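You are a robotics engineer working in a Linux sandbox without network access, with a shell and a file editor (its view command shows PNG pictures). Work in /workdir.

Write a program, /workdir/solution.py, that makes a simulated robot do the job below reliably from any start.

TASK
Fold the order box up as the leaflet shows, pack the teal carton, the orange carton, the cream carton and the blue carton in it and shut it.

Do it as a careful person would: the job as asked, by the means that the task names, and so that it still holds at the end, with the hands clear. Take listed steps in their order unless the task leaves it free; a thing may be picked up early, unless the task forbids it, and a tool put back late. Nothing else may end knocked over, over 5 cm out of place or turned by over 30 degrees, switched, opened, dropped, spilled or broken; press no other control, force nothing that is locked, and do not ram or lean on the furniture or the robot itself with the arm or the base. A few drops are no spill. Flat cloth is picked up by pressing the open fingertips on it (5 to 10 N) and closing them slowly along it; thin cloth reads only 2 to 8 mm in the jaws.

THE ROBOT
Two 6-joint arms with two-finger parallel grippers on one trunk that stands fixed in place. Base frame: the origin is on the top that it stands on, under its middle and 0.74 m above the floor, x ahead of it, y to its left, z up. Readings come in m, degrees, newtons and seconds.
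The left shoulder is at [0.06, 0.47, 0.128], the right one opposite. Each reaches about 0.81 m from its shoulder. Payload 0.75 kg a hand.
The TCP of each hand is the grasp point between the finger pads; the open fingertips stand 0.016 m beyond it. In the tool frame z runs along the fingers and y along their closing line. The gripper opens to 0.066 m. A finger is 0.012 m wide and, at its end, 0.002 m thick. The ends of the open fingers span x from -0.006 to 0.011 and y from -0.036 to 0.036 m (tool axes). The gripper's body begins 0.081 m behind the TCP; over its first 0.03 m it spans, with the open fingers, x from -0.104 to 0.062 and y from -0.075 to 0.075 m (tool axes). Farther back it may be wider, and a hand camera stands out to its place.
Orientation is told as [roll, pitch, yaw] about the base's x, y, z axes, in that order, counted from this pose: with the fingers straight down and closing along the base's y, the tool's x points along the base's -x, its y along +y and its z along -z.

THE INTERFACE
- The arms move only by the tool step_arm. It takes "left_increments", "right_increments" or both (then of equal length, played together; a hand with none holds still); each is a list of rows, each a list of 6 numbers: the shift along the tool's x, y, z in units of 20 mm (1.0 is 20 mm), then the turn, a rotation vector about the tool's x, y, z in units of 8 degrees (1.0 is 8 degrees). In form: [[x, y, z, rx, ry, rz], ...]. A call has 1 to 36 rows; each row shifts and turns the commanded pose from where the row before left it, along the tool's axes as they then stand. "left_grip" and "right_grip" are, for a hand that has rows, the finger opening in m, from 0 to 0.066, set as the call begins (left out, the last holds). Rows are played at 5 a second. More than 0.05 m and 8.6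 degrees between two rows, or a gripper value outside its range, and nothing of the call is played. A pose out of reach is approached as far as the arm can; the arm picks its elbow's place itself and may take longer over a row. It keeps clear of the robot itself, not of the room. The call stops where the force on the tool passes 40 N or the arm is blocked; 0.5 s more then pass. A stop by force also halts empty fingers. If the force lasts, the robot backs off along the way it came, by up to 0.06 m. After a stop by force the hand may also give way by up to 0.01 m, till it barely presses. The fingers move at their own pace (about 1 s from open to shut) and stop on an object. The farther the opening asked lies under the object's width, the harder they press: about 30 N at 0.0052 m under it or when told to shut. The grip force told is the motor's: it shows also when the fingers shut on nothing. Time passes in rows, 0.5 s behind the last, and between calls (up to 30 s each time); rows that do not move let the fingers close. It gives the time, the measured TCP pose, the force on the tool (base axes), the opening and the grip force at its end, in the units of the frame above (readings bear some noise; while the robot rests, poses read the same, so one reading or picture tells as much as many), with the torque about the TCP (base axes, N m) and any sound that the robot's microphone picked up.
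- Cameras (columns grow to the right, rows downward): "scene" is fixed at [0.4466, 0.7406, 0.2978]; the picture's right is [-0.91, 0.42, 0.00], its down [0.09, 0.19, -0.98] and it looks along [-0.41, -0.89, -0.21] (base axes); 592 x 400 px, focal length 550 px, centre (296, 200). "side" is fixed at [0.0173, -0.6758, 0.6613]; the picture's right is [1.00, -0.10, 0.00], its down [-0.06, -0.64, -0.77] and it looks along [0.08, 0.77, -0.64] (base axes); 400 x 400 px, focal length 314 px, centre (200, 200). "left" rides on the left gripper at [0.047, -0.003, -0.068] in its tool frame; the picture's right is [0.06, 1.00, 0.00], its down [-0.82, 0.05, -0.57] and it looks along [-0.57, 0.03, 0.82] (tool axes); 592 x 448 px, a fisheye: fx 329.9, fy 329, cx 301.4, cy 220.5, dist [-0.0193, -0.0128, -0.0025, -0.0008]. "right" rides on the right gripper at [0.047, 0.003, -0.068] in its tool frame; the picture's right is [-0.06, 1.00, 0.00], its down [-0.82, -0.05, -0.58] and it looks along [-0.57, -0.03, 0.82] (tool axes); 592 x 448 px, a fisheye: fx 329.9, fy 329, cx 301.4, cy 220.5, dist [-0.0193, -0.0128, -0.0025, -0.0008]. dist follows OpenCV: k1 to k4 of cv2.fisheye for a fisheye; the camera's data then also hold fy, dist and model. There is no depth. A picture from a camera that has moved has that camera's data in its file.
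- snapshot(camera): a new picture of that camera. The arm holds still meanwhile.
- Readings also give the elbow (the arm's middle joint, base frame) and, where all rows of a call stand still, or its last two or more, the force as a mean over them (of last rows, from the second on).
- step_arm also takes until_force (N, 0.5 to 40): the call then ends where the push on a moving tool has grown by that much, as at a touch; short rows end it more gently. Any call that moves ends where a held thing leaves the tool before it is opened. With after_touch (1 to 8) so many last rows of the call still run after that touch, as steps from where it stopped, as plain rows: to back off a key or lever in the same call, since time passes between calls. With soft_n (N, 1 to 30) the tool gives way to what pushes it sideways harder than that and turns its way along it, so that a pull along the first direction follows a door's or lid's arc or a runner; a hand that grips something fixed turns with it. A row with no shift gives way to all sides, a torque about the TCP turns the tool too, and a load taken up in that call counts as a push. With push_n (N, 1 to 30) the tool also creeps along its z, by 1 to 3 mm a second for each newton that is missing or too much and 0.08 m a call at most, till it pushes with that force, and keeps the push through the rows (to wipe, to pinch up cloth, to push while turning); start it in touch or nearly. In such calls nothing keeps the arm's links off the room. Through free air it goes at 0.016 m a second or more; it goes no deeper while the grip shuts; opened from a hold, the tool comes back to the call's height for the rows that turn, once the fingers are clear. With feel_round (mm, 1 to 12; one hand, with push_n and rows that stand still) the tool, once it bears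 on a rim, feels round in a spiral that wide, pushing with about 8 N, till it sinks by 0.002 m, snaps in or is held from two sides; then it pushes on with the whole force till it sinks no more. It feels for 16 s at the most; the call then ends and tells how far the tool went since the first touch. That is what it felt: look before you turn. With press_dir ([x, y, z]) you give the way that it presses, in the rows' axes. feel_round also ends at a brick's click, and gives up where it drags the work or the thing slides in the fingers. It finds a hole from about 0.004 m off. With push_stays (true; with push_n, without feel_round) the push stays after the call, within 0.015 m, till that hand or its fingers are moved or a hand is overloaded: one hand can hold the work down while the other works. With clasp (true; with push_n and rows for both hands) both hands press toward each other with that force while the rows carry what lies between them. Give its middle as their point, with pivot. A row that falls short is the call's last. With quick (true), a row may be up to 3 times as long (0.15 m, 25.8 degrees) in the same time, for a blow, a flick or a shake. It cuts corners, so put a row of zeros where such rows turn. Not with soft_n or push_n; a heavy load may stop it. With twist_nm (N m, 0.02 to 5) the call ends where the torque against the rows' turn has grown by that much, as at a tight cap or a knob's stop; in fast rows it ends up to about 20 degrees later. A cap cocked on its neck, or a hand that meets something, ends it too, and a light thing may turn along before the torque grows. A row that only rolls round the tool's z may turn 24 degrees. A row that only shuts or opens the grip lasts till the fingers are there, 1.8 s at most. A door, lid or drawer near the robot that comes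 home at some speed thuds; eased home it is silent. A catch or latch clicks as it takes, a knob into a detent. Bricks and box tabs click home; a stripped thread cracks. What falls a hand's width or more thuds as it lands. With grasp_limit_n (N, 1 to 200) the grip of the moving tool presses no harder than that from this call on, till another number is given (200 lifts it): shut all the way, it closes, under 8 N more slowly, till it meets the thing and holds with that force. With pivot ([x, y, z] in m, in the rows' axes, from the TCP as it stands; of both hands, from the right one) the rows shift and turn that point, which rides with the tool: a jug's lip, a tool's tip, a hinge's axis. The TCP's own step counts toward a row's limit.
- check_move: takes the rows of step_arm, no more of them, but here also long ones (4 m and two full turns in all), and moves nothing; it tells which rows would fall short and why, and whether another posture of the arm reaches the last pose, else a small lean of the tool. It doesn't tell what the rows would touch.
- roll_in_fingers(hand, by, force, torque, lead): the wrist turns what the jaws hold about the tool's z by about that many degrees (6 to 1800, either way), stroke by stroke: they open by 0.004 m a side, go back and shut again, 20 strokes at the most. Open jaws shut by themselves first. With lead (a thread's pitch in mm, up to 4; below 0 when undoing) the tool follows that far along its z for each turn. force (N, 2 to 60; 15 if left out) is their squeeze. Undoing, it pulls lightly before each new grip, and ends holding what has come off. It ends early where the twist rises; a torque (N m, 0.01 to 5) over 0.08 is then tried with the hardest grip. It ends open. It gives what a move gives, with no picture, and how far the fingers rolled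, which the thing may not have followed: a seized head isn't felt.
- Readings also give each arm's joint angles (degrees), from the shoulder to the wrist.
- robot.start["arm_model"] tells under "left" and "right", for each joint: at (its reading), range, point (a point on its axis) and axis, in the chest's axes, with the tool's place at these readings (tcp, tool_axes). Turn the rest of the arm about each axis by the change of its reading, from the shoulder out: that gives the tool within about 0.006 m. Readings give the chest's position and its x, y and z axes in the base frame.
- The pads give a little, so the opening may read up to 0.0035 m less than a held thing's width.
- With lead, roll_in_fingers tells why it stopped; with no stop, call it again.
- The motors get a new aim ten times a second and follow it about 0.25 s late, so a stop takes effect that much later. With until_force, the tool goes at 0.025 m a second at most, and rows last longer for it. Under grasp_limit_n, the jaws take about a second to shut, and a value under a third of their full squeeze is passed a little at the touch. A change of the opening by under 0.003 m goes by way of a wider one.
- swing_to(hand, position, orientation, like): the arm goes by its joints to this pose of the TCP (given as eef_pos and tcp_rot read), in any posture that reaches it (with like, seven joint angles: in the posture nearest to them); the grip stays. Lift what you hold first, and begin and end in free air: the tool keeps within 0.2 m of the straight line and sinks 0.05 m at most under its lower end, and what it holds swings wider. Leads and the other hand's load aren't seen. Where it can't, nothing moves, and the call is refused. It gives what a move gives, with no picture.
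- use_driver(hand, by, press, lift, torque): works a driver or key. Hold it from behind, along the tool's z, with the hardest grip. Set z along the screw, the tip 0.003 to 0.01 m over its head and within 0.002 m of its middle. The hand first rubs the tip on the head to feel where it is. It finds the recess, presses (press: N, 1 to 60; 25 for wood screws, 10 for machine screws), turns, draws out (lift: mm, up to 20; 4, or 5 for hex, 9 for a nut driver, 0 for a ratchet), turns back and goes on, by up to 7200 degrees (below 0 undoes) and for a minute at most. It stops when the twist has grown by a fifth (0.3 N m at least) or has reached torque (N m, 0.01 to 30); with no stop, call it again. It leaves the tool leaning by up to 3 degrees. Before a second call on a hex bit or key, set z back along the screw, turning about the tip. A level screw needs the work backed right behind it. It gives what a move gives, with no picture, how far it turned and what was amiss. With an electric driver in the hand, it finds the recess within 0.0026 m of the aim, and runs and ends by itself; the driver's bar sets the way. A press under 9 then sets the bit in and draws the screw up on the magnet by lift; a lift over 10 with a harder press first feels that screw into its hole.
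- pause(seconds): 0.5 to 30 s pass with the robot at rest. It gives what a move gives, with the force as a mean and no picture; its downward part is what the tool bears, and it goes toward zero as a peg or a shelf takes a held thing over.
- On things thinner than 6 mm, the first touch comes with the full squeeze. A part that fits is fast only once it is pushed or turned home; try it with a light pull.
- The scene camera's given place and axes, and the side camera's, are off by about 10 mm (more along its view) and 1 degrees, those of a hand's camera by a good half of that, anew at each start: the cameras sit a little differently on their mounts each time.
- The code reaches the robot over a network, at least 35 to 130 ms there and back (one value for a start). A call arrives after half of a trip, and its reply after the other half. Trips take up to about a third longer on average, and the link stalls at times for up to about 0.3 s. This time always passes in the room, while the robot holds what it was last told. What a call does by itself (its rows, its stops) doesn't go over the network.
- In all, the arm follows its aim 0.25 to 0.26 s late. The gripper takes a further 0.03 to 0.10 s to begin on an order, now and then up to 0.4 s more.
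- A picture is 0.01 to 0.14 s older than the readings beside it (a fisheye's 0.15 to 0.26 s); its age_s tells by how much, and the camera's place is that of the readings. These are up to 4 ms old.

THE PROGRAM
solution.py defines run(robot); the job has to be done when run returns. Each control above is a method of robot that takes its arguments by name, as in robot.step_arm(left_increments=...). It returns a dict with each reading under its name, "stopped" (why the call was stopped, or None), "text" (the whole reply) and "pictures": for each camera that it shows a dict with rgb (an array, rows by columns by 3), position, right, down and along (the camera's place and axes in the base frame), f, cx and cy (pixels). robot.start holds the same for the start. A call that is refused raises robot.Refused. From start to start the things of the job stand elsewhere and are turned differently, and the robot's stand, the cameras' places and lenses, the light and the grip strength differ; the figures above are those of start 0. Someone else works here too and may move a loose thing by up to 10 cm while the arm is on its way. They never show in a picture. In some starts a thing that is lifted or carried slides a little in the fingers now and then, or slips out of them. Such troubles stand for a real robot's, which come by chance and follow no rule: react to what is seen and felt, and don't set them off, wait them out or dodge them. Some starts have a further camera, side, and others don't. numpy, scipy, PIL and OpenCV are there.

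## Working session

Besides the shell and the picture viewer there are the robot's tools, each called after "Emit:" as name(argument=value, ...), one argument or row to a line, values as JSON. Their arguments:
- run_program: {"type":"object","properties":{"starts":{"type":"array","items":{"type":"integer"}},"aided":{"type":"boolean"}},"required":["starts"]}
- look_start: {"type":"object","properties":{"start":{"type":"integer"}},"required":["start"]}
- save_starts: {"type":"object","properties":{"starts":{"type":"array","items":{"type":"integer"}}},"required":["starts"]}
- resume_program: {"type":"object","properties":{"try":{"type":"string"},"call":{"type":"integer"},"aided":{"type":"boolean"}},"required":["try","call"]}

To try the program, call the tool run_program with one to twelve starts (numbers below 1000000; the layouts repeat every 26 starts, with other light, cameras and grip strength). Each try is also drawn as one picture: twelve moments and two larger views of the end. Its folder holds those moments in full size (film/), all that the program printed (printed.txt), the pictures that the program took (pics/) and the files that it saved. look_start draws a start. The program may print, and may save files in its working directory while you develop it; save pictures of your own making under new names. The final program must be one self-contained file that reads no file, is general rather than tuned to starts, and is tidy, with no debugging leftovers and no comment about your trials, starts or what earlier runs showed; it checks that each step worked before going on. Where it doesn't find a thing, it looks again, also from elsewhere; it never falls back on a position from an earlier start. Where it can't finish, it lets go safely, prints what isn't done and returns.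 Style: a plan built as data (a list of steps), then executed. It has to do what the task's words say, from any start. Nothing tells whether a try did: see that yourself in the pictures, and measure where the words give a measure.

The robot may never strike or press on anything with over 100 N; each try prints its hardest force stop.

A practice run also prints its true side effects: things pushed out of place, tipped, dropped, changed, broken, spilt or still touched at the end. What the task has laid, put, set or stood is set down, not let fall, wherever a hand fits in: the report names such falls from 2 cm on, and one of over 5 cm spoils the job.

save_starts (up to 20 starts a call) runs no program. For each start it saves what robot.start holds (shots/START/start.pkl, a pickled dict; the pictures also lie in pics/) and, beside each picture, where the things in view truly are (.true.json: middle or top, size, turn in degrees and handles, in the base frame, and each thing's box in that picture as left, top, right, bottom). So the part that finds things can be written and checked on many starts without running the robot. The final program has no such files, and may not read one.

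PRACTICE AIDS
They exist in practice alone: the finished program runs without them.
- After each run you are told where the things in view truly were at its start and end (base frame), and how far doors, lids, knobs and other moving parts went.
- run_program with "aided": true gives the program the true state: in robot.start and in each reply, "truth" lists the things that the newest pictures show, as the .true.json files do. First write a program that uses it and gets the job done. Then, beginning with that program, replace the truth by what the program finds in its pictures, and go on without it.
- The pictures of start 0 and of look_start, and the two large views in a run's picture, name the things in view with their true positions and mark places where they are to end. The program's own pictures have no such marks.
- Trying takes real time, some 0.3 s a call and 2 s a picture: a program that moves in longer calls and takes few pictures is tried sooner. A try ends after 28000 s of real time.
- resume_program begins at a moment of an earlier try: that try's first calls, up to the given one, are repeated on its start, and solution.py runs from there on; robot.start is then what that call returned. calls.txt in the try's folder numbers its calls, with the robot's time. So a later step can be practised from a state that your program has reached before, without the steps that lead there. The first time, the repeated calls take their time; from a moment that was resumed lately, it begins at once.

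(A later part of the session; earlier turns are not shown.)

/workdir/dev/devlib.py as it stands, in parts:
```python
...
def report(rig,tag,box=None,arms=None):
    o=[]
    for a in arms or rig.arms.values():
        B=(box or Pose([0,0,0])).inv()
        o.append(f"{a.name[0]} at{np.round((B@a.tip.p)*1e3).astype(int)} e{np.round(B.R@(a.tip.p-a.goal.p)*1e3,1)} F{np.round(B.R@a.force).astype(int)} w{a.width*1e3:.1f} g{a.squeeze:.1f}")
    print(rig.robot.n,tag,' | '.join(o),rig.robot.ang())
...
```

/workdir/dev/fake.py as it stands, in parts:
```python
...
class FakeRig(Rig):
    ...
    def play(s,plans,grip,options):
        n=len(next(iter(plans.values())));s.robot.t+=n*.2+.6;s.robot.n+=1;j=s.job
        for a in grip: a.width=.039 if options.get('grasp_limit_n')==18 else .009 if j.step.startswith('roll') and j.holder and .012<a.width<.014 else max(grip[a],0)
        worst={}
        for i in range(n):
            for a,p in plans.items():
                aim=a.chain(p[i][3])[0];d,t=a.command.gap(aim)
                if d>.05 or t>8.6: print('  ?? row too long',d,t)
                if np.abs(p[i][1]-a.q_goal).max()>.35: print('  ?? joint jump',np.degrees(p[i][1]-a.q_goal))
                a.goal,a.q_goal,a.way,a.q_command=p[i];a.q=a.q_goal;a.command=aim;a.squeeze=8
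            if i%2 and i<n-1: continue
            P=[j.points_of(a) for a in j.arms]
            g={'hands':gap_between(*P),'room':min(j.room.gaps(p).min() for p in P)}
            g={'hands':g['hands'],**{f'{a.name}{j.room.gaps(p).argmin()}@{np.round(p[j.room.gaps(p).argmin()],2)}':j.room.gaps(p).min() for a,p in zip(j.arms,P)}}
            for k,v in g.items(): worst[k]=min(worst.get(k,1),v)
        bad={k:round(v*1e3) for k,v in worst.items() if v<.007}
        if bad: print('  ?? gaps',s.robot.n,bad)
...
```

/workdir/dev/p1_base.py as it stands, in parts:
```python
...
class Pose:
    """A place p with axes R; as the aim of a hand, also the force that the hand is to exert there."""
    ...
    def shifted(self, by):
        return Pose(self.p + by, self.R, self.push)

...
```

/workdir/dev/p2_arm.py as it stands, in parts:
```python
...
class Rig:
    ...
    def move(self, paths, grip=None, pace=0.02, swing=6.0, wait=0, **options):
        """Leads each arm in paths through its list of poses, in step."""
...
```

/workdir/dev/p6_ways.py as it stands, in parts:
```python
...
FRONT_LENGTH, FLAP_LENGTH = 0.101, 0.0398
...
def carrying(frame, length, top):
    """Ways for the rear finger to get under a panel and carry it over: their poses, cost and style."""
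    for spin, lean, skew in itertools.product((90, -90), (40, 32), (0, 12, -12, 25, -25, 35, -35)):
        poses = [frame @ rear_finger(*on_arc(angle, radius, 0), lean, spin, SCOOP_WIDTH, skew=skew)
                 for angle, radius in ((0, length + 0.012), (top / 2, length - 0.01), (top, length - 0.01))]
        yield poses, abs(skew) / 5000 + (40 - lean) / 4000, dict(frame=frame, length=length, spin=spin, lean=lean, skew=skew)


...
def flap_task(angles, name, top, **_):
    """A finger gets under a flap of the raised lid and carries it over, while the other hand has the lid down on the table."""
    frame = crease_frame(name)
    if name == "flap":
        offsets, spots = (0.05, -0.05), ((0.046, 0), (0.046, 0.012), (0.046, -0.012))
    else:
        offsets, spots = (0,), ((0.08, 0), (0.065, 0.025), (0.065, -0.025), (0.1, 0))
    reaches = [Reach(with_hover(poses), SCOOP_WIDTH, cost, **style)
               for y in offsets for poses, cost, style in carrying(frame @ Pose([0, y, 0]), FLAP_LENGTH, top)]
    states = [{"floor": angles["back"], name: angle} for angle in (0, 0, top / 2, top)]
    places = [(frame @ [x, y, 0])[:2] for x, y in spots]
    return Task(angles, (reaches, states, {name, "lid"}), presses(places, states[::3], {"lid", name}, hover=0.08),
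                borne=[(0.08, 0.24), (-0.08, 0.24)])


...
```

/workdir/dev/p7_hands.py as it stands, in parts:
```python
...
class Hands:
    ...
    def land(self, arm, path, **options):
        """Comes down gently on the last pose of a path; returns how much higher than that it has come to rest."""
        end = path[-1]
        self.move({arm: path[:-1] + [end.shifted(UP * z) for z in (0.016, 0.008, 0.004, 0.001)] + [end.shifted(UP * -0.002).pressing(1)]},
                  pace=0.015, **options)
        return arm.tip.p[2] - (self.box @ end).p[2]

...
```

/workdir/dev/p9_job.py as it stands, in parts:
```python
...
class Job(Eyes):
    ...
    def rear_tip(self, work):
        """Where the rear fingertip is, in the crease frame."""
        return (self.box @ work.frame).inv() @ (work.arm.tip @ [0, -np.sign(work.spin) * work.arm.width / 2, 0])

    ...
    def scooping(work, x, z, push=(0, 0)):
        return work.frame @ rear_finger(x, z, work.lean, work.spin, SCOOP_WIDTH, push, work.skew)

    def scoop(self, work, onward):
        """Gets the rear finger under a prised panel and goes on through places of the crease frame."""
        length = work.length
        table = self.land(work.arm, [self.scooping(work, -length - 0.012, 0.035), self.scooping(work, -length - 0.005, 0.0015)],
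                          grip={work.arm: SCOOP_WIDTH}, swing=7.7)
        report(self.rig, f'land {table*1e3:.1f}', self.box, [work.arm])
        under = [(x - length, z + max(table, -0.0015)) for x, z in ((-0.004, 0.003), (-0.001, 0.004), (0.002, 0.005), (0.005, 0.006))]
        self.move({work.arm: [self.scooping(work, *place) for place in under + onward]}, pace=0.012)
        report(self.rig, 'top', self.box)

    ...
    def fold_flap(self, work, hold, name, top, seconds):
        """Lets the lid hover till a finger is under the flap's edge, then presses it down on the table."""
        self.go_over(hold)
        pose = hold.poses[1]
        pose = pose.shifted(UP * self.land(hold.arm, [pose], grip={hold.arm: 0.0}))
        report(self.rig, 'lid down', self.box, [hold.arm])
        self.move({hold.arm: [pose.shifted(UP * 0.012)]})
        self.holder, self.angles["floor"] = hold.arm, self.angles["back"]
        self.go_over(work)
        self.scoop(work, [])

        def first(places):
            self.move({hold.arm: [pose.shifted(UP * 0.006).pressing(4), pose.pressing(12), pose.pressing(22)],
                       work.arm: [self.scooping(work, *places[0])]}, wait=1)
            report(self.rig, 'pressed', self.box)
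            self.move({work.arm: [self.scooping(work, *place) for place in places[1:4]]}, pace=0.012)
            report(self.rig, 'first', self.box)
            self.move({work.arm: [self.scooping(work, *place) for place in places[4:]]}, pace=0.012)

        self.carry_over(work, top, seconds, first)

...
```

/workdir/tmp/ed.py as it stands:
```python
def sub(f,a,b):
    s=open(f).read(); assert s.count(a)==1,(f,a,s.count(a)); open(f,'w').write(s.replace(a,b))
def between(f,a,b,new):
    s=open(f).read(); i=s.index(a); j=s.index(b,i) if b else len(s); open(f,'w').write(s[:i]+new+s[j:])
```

```bash
cd /workdir; sed -i "s/a.squeeze=8$/a.squeeze=2 if j.step.startswith('roll') else 8/" dev/fake.py; sed -i "s/plan=make_plan(\"left\" if j.box.yaw>0 else \"right\");charts=make_charts(plan,dict(j.angles),j.arms,j.room)/plan=make_plan(\"left\" if j.box.yaw>0 else \"right\");charts=cached_charts(j,'dry'+sys.argv[1],plan)/" dev/fake.py; (OMP_NUM_THREADS=1 timeout 560 python3 dev/fake.py 0 go > tmp/f0.txt 2>&1 &  OMP_NUM_THREADS=1 timeout 560 python3 dev/fake.py 3 go > tmp/f3.txt 2>&1; wait); for s in 0 3; do grep -E '\?\?|: [a-z]' tmp/f$s.txt | cut -c1-160| head -20; grep -B3 -E '^## .*(roll|shut)' tmp/f$s.txt | cut -c1-260; done
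```

```text
  ?? gaps 169 {'right219@[-0.06 -0.02  0.19]': 5, 'right215@[-0.07 -0.    0.21]': -4}
  ?? gaps 217 {'right170@[ 0.02 -0.02  0.12]': 0, 'right176@[ 0.03 -0.01  0.12]': 1}
  ?? gaps 229 {'left0@[0.21 0.16 0.02]': 0}
  ?? gaps 230 {'left0@[0.2  0.15 0.02]': 0}
  ?? gaps 231 {'left0@[0.2  0.15 0.02]': 0}
  ?? gaps 238 {'left0@[0.21 0.23 0.02]': 0}
  ?? gaps 239 {'left0@[0.19 0.23 0.02]': 0}
  ?? gaps 240 {'left0@[0.19 0.23 0.02]': 0}
  ?? gaps 248 {'left0@[0.12 0.15 0.02]': 0}
  ?? gaps 249 {'left0@[0.11 0.15 0.02]': 0}
  ?? gaps 250 {'left0@[0.11 0.15 0.02]': 0}
  ?? gaps 257 {'left0@[0.11 0.23 0.02]': 0}
  ?? gaps 258 {'left0@[0.1  0.23 0.02]': 0}
  ?? gaps 259 {'left0@[0.1  0.23 0.02]': 0}
   shift [ 200. -180.] 40 -> [ 220. -120.] 80 4
   use room 20 r c0 [-96   0  28] z[ 0.  0. -1.] x[0. 1. 0.] q5 51
   use room 17 r c2 [ -30 -109   46] z[ 0.   0.7 -0.7] x[ 1. -0. -0.] q5 55 || l c5 [35  3  3] z[-0.  -0.5 -0.9] x[-1.  0. -0.] q5 64 || l c2 [ 78 -66  54] z[-0.3  0.  -1. ] x[-0. -1. -0.] q5 67
## 146 roll the inner wall into its slots t=365 cpu=95
--
   carton [-37.   37.8   3. ]
## 263 pack the blue carton t=634 cpu=101
   use room 20 r c0 [  0 230  71] z[ 0.  -0.8 -0.6] x[-0.   0.6 -0.8] q5 48 || l c3 [  0 -79  35] z[-0.3  0.5 -0.8] x[-0.   0.8  0.6] q5 42
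## 281 shut the lid t=672 cpu=101
  ?? gaps 193 {'right0@[ 0.05 -0.2   0.02]': 0}
  ?? gaps 194 {'right0@[ 0.06 -0.2   0.02]': 0}
  ?? gaps 195 {'right0@[ 0.06 -0.2   0.02]': 0}
  ?? gaps 202 {'right0@[ 0.05 -0.28  0.02]': 0}
  ?? gaps 203 {'right0@[ 0.06 -0.28  0.02]': 0}
  ?? gaps 204 {'right0@[ 0.06 -0.28  0.02]': 0}
  ?? gaps 211 {'right0@[ 0.14 -0.2   0.02]': 0}
  ?? gaps 212 {'right0@[ 0.15 -0.2   0.02]': 0}
  ?? gaps 213 {'right0@[ 0.15 -0.2   0.02]': 0}
  ?? gaps 220 {'right0@[ 0.14 -0.28  0.02]': 0}
  ?? gaps 221 {'right0@[ 0.15 -0.28  0.02]': 0}
  ?? gaps 222 {'right0@[ 0.15 -0.28  0.02]': 0}
   use room 18 r c5 [   0 -143    4] z[ 0.   0.1 -1. ] x[-1. -0. -0.] q5 35 || l c6 [ 0 35  3] z[-0.  -0.7 -0.7] x[-1.  0. -0.] q5 31
## 96 bend the front wall up t=276 cpu=153
   use room 20 r c2 [  30 -109   46] z[ 0.   0.7 -0.7] x[-1. -0. -0.] q5 39 || l c7 [-35   3   3] z[-0.  -0.5 -0.9] x[ 1. -0. -0.] q5 32 || l c5 [-60 -66  54] z[ 0.4 -0.2 -0.9] x[-0.4 -0.9 -0. ] q5 56
## 123 roll the inner wall into its slots t=322 cpu=154
--
   carton [-37.   37.8   3. ]
## 226 pack the blue carton t=559 cpu=157
   use room 20 l c2 [  0 229  73] z[-0.3 -0.7 -0.6] x[ 0.9 -0.3 -0. ] q5 34 || r c0 [  0 -79  35] z[ 0.   0.6 -0.8] x[-0.   0.8  0.6] q5 56
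## 244 shut the lid t=596 cpu=157
```

```bash
cd /workdir; for s in 7 0; do sed -n '/^## .*fold the flap/,/^## .*raise/p' runs/056_start$s/printed.txt | python3 -c "
import sys,re
for l in sys.stdin:
    if 'over' in l[:9]: continue
    g=lambda k:(re.search(r' '+k+r'=(-?\d+\??)',l) or [0,'0'])[1]
    b=re.search(r'box \[(\S+), (\S+), (\S+)\] (\S+) (t\d+)',l)
    if not b: print(l.rstrip()[:170]);continue
    m=re.findall(r'([lr]) at\[([^]]*)\] e\[([^]]*)\] F\[([^]]*)\] w(\S+) g(\S+)',l)
    s=' '.join(f\"{x[0]}({','.join(x[1].split())}) e{float(x[2].split()[2]):.0f} F{x[3].split()[2]}\" for x in m)
    print(' '.join(l.split()[:3]),s,'|',b[3],b[5],'bw',g('bw'),'l',g('l'),'w',g('llw'),g('rlw'))
"; done
```

```text
## 381 t=632  | 0.002 t0 bw 11 l 0 w 0 0
STATE 381
   use room 16 r c7 [-127  202   19] z[ 0.5  0.4 -0.8] x[-0.6  0.8 -0. ] q5 50 || l c6 [-12 190   3] z[-0.7  0.  -0.7] x[-0. -1. -0.] q5 92
386 lid down l(-11,189,5) e4 F8 | 0.015 t10 bw 10 l 0 w 0 0
391 land 1.6 r(-120,202,21) e4 F7 | 0.014 t10 bw 10 l 0 w 0 0
392 top l l(-13,189,17) e-0 F-5 r(-111,201,24) e-2 F-6 | 0.013 t9 bw 10 l 0 w 0 0
393 pressed l l(-13,190,5) e-0 F25 r(-99,203,35) e8 F-5 | 0.014 t10 bw 10 l 0 w 0 0
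394 first l l(-13,190,5) e-0 F27 r(-82,199,43) e4 F-5 | 0.014 t10 bw 10 l 0 w 0 0
396 held l l(-14,190,4) e-0 F29 r(-40,197,30) e-7 F2 | 0.014 t10 bw 10 l 0 w 0 0
## 401 t=670  | 0.002 t0 bw 10 l 0 w 0 0
   use room 16 r c7 [-127  202   19] z[ 0.5  0.4 -0.8] x[-0.6  0.8 -0. ] q5 51 || l c6 [-12 190   3] z[-0.7  0.  -0.7] x[-0. -1. -0.] q5 93
405 lid down l(-12,190,5) e4 F9 | 0.014 t10 bw 10 l 0 w 0 0
410 land 1.4 r(-119,202,21) e3 F8 | 0.013 t10 bw 10 l 0 w 0 0
411 top l l(-12,189,17) e-0 F-5 r(-112,201,21) e-4 F-5 | 0.006 t4 bw 10 l -1 w 0 0
412 pressed l l(-11,190,5) e-0 F26 r(-107,203,28) e0 F-7 | 0.013 t9 bw 9 l 0 w 19 2
413 first l l(-11,190,5) e-0 F26 r(-106,203,33) e-6 F-9 | 0.013 t9 bw 9 l 0 w 25 2
417 held l l(-11,190,5) e-0 F26 r(-73,204,19) e-13 F7 | 0.013 t9 bw 9 l 0 w 63 2
## 422 t=702  | 0.002 t0 bw 10 l 0 w 34 2
   shift [304. -46.] -2 -> [180. -40.] -40 6
   use room 20 r c0 [  0 -68  25] z[ 0.  0. -1.] x[-1.  0. -0.] q5 56
   use room 13 l c2 [-123  194   19] z[ 0.6  0.1 -0.8] x[-0.2  1.  -0. ] q5 28 || r c3 [-12 190   3] z[-0.4  0.2 -0.9] x[-0.8  0.4  0.5] q5 55
438 lid down r(-11,193,7) e6 F11 | 0.014 t10 bw 10 l 0 w 34 1
443 land 0.1 l(-117,194,19) e2 F18 | 0.007 t4 bw 10 l 0 w 34 1
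444 top l l(-108,194,23) e-1 F0 r(-9,192,19) e-0 F-4 | 0.006 t4 bw 10 l 0 w 34 1
445 pressed l l(-103,194,31) e4 F-5 r(-7,188,6) e-1 F30 | 0.014 t10 bw 10 l 0 w 34 1
446 first l l(-93,194,41) e2 F-7 r(-7,188,7) e0 F30 | 0.014 t10 bw 10 l 0 w 49 1
449 held l l(-45,193,33) e-2 F4 r(-7,188,6) e-0 F29 | 0.014 t10 bw 10 l 0 w 156 1
## 454 t=753  | 0.002 t0 bw 10 l 0 w 92 1
STATE 454
   use room 18 r c7 [127 202  19] z[-0.5  0.4 -0.8] x[ 0.6  0.8 -0. ] q5 49 || l c9 [ -8 190   3] z[ 0.4  0.2 -0.9] x[0.8 0.4 0.5] q5 38
459 lid down l(-6,190,6) e5 F13 | 0.014 t10 bw 10 l 0 w 92 1
464 land 1.1 r(122,201,20) e3 F8 | 0.006 t4 bw 10 l 0 w 92 1
465 top l l(-8,190,19) e0 F-5 r(112,201,22) e-3 F-4 | 0.006 t4 bw 10 l 0 w 92 1
466 pressed l l(-9,190,6) e-0 F25 r(108,202,31) e3 F-7 | 0.014 t10 bw 10 l 0 w 92 24
467 first l l(-9,190,6) e-0 F26 r(105,202,35) e-5 F-9 | 0.014 t10 bw 10 l 0 w 92 30
474 held l l(-9,190,6) e-0 F26 r(76,203,19) e-13 F16 | 0.014 t10 bw 10 l 0 w 92 64
## 479 t=797  | 0.002 t0 bw 10 l 0 w 92 40
   use room 18 r c7 [127 202  19] z[-0.5  0.4 -0.8] x[ 0.6  0.8 -0. ] q5 49 || l c9 [ -8 190   3] z[ 0.4  0.2 -0.9] x[0.8 0.4 0.5] q5 38
483 lid down l(-6,192,6) e6 F12 | 0.014 t10 bw 10 l 0 w 92 40
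488 land 1.0 r(120,201,20) e3 F10 | 0.007 t4 bw 10 l 0 w 92 40
489 top l l(-6,189,18) e-0 F-5 r(112,202,23) e-2 F-5 | 0.007 t4 bw 10 l 0 w 92 40
490 pressed l l(-10,192,6) e-0 F29 r(99,205,35) e7 F-6 | 0.014 t10 bw 10 l 0 w 92 41
491 first l l(-10,192,6) e-0 F30 r(92,203,43) e4 F-7 | 0.014 t10 bw 10 l 0 w 92 58
498 held l l(-10,192,6) e-0 F29 r(78,205,19) e-13 F15 | 0.014 t10 bw 10 l 0 w 92 65
## 503 t=832  | 0.002 t0 bw 10 l 0 w 92 51
   shift [177. -39.] -40 -> [ 300. -100.] 40 8
   use room 20 r c0 [  0 -68  25] z[ 0.  0. -1.] x[-1.  0. -0.] q5 55
   use room 20 l c0 [123 190  19] z[-0.6  0.  -0.8] x[ 0. -1. -0.] q5 62 || r c9 [ -8 190   3] z[ 0.5  0.  -0.9] x[-0.  1. -0.] q5 39
519 lid down r(-8,191,3) e2 F7 | 0.014 t10 bw 10 l 0 w 92 51
525 land 0.4 l(117,191,20) e2 F9 | 0.006 t3 bw 10 l 0 w 92 51
526 top l l(107,189,23) e-1 F-4 r(-7,192,19) e3 F-4 | 0.006 t3 bw 10 l 0 w 92 51
527 pressed l l(100,189,31) e3 F-6 r(-10,188,3) e-0 F30 | 0.014 t10 bw 10 l 0 w 92 51
528 first l l(89,189,42) e2 F-7 r(-10,188,3) e-0 F32 | 0.014 t10 bw 10 l 0 w 92 53
532 held l l(44,190,29) e-3 F5 r(-10,189,3) e0 F30 | 0.014 t10 bw 10 l 0 w 92 164
## 537 t=890  | 0.002 t0 bw 10 l 0 w 92 97
STATE 537
   use room 6 l c0 [  0 216  27] z[ 0.  -0.6 -0.8] x[-1.  0. -0.] q5 23 || r c1 [  0 -27   3] z[ 0.   0.2 -1. ] x[ 1. -0. -0.] q5 55
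546 raised l l(-2,6,177) e2 F-3 r(1,-27,4) e-0 F16 | 0.002 t0 bw 90 l 22 w 92? 97?
## 552 t=925  | 0.002 t0 bw 43? l 22? w 92? 97?
## 425 t=732  | 0.002 t0 bw 11 l 0 w 0 0
STATE 425
   use room 13 l c0 [-123  190   19] z[ 0.6  0.  -0.8] x[-0. -1. -0.] q5 27 || r c3 [-12 190   3] z[-0.5  0.  -0.9] x[-0.9 -0.   0.5] q5 50
429 lid down r(-13,191,7) e6 F12 | 0.015 t11 bw 10 l 0 w 0 0
434 land 1.9 l(-116,187,21) e4 F10 | 0.006 t4 bw 10 l 0 w 0 0
435 top l l(-107,188,25) e-1 F1 r(-13,191,21) e3 F-3 | 0.006 t4 bw 10 l 0 w 0 0
436 pressed l l(-103,188,29) e2 F-10 r(-12,189,6) e-0 F26 | 0.014 t10 bw 10 l 0 w 17 2
437 first l l(-98,188,36) e-3 F-8 r(-12,190,6) e-0 F26 | 0.014 t10 bw 10 l 0 w 31 2
440 held l l(-46,187,31) e-4 F5 r(-12,190,6) e-0 F26 | 0.014 t10 bw 10 l 0 w 157 1
## 445 t=770  | 0.002 t0 bw 10 l 0 w 93 1
STATE 445
   use room 20 r c0 [123 190  19] z[-0.6  0.  -0.8] x[ 0. -1. -0.] q5 59 || l c9 [ -8 190   3] z[ 0.5  0.  -0.9] x[-0.  1. -0.] q5 33
450 lid down l(-6,189,4) e3 F7 | 0.014 t10 bw 10 l 0 w 93 1
455 land 1.1 r(116,191,20) e3 F9 | 0.007 t4 bw 10 l 0 w 93 1
456 top l l(-7,191,18) e2 F-5 r(107,190,24) e-1 F-4 | 0.007 t4 bw 10 l 0 w 93 1
457 pressed l l(-10,191,4) e-0 F25 r(102,190,30) e2 F-7 | 0.015 t11 bw 11 l 0 w 93 21
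458 first l l(-10,190,4) e-0 F24 r(98,190,38) e-1 F-8 | 0.015 t11 bw 11 l 0 w 93 34
462 held l l(-10,191,4) e-1 F25 r(45,191,30) e-2 F6 | 0.015 t11 bw 11 l 0 w 93 160
## 467 t=810  | 0.002 t0 bw 11 l 0 w 93 94
STATE 467
   shift [  75. -179.] -50 -> [220. -80.] -160 11
   use room 20 r c0 [  0 -68  25] z[ 0.  0. -1.] x[ 1. -0.  0.] q5 50
   use room 16 r c0 [  0 216  27] z[ 0.  -0.6 -0.8] x[ 1.  0. -0.] q5 59 || l c7 [ 40 -21   3] z[ 0.   0.3 -0.9] x[-1.  0. -0.] q5 45
488 raised l l(44,-21,4) e-0 F18 r(0,6,175) e0 F-2 | 0.002 t0 bw 90 l 22 w 93? 94
## 494 t=861  | 0.002 t0 bw 43 l 9 w 93? 94?
```

```bash
cd /workdir; cat > tmp/e1.py <<'EOF'
import sys; sys.path.insert(0,'tmp')
from ed import *
W='dev/p6_ways.py';J='dev/p9_job.py'
sub(J,'''    def scoop(self, work, onward):
        """Gets the rear finger under a prised panel and goes on through places of the crease frame."""
        length = work.length
        table = self.land(work.arm, [self.scooping(work, -length - 0.012, 0.035), self.scooping(work, -length - 0.005, 0.0015)],''',
'''    def scoop(self, work, onward, clear=0.005):
        """Gets the rear finger under a prised panel and goes on through places of the crease frame."""
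        length, clear = work.length, clear + abs(work.skew) / 12000
        table = self.land(work.arm, [self.scooping(work, -length - 0.012, 0.035), self.scooping(work, -length - clear, 0.0015)],''')
sub(J,'self.scoop(work, [])','self.scoop(work, [], clear=0.01)')
sub(J,'''            self.move({work.arm: [self.scooping(work, *place) for place in places[1:4]]}, pace=0.012)
            report(self.rig, 'first', self.box)
            self.move({work.arm: [self.scooping(work, *place) for place in places[4:]]}, pace=0.012)
''','''            lift = 0.0
            for part in (places[1:3], places[3:5], places[5:8]):
                self.move({work.arm: [self.scooping(work, *place).shifted(UP * lift) for place in part]}, pace=0.012)
                report(self.rig, f'first {lift*1e3:.0f}', self.box)
                lift = np.clip(lift + 0.8 * (part[-1][1] - self.rear_tip(work)[2] - 0.001), 0, 0.009)
            self.move({work.arm: [self.scooping(work, *place).shifted(UP * lift * max(0.7 - i / 4, 0))
                                  for i, place in enumerate(places[8:])]}, pace=0.012)
''')
sub(W,'''for y in offsets for poses, cost, style in carrying(frame @ Pose([0, y, 0]), FLAP_LENGTH, top)]''','''for y in offsets for poses, cost, style in carrying(frame @ Pose([0, y, 0]), FLAP_LENGTH, top) if abs(style["skew"]) < 30]''')
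EOF
python3 tmp/e1.py; OMP_NUM_THREADS=1 timeout 560 python3 dev/fake.py 0 go > tmp/f0.txt 2>&1; grep -A14 '^total' tmp/f0.txt | grep -E 'total|->\('; tail -3 tmp/f0.txt
```

```text
total 157 
   ->(22,-12,100)n3 toll0/0 flsu:20 frsu:15 trfei:20 trbei:20 
   ->(20,-8,120)n2 toll0/0 tlbei:17 tlfei:20 
   ->(20,-18,40)n8 toll0/0 bfwu:20 
   ->(22,-12,80)n4 toll0/0 riwiis:17 
   ->(4,-18,-60)n14 toll0/0 cbw:20 ffu:20 flwu:20 frwu:18 
   ->(20,0,-150)n11 toll0/0 rl:16 ptc:20 poc:20 pcc:20 pbc:20 sl:20
   use room 20 r c0 [  0 230  71] z[ 0.  -0.8 -0.6] x[-0.   0.6 -0.8] q5 48 || l c3 [  0 -79  35] z[-0.3  0.5 -0.8] x[-0.   0.8  0.6] q5 42
## 280 shut the lid t=666 cpu=84
rss 280
```

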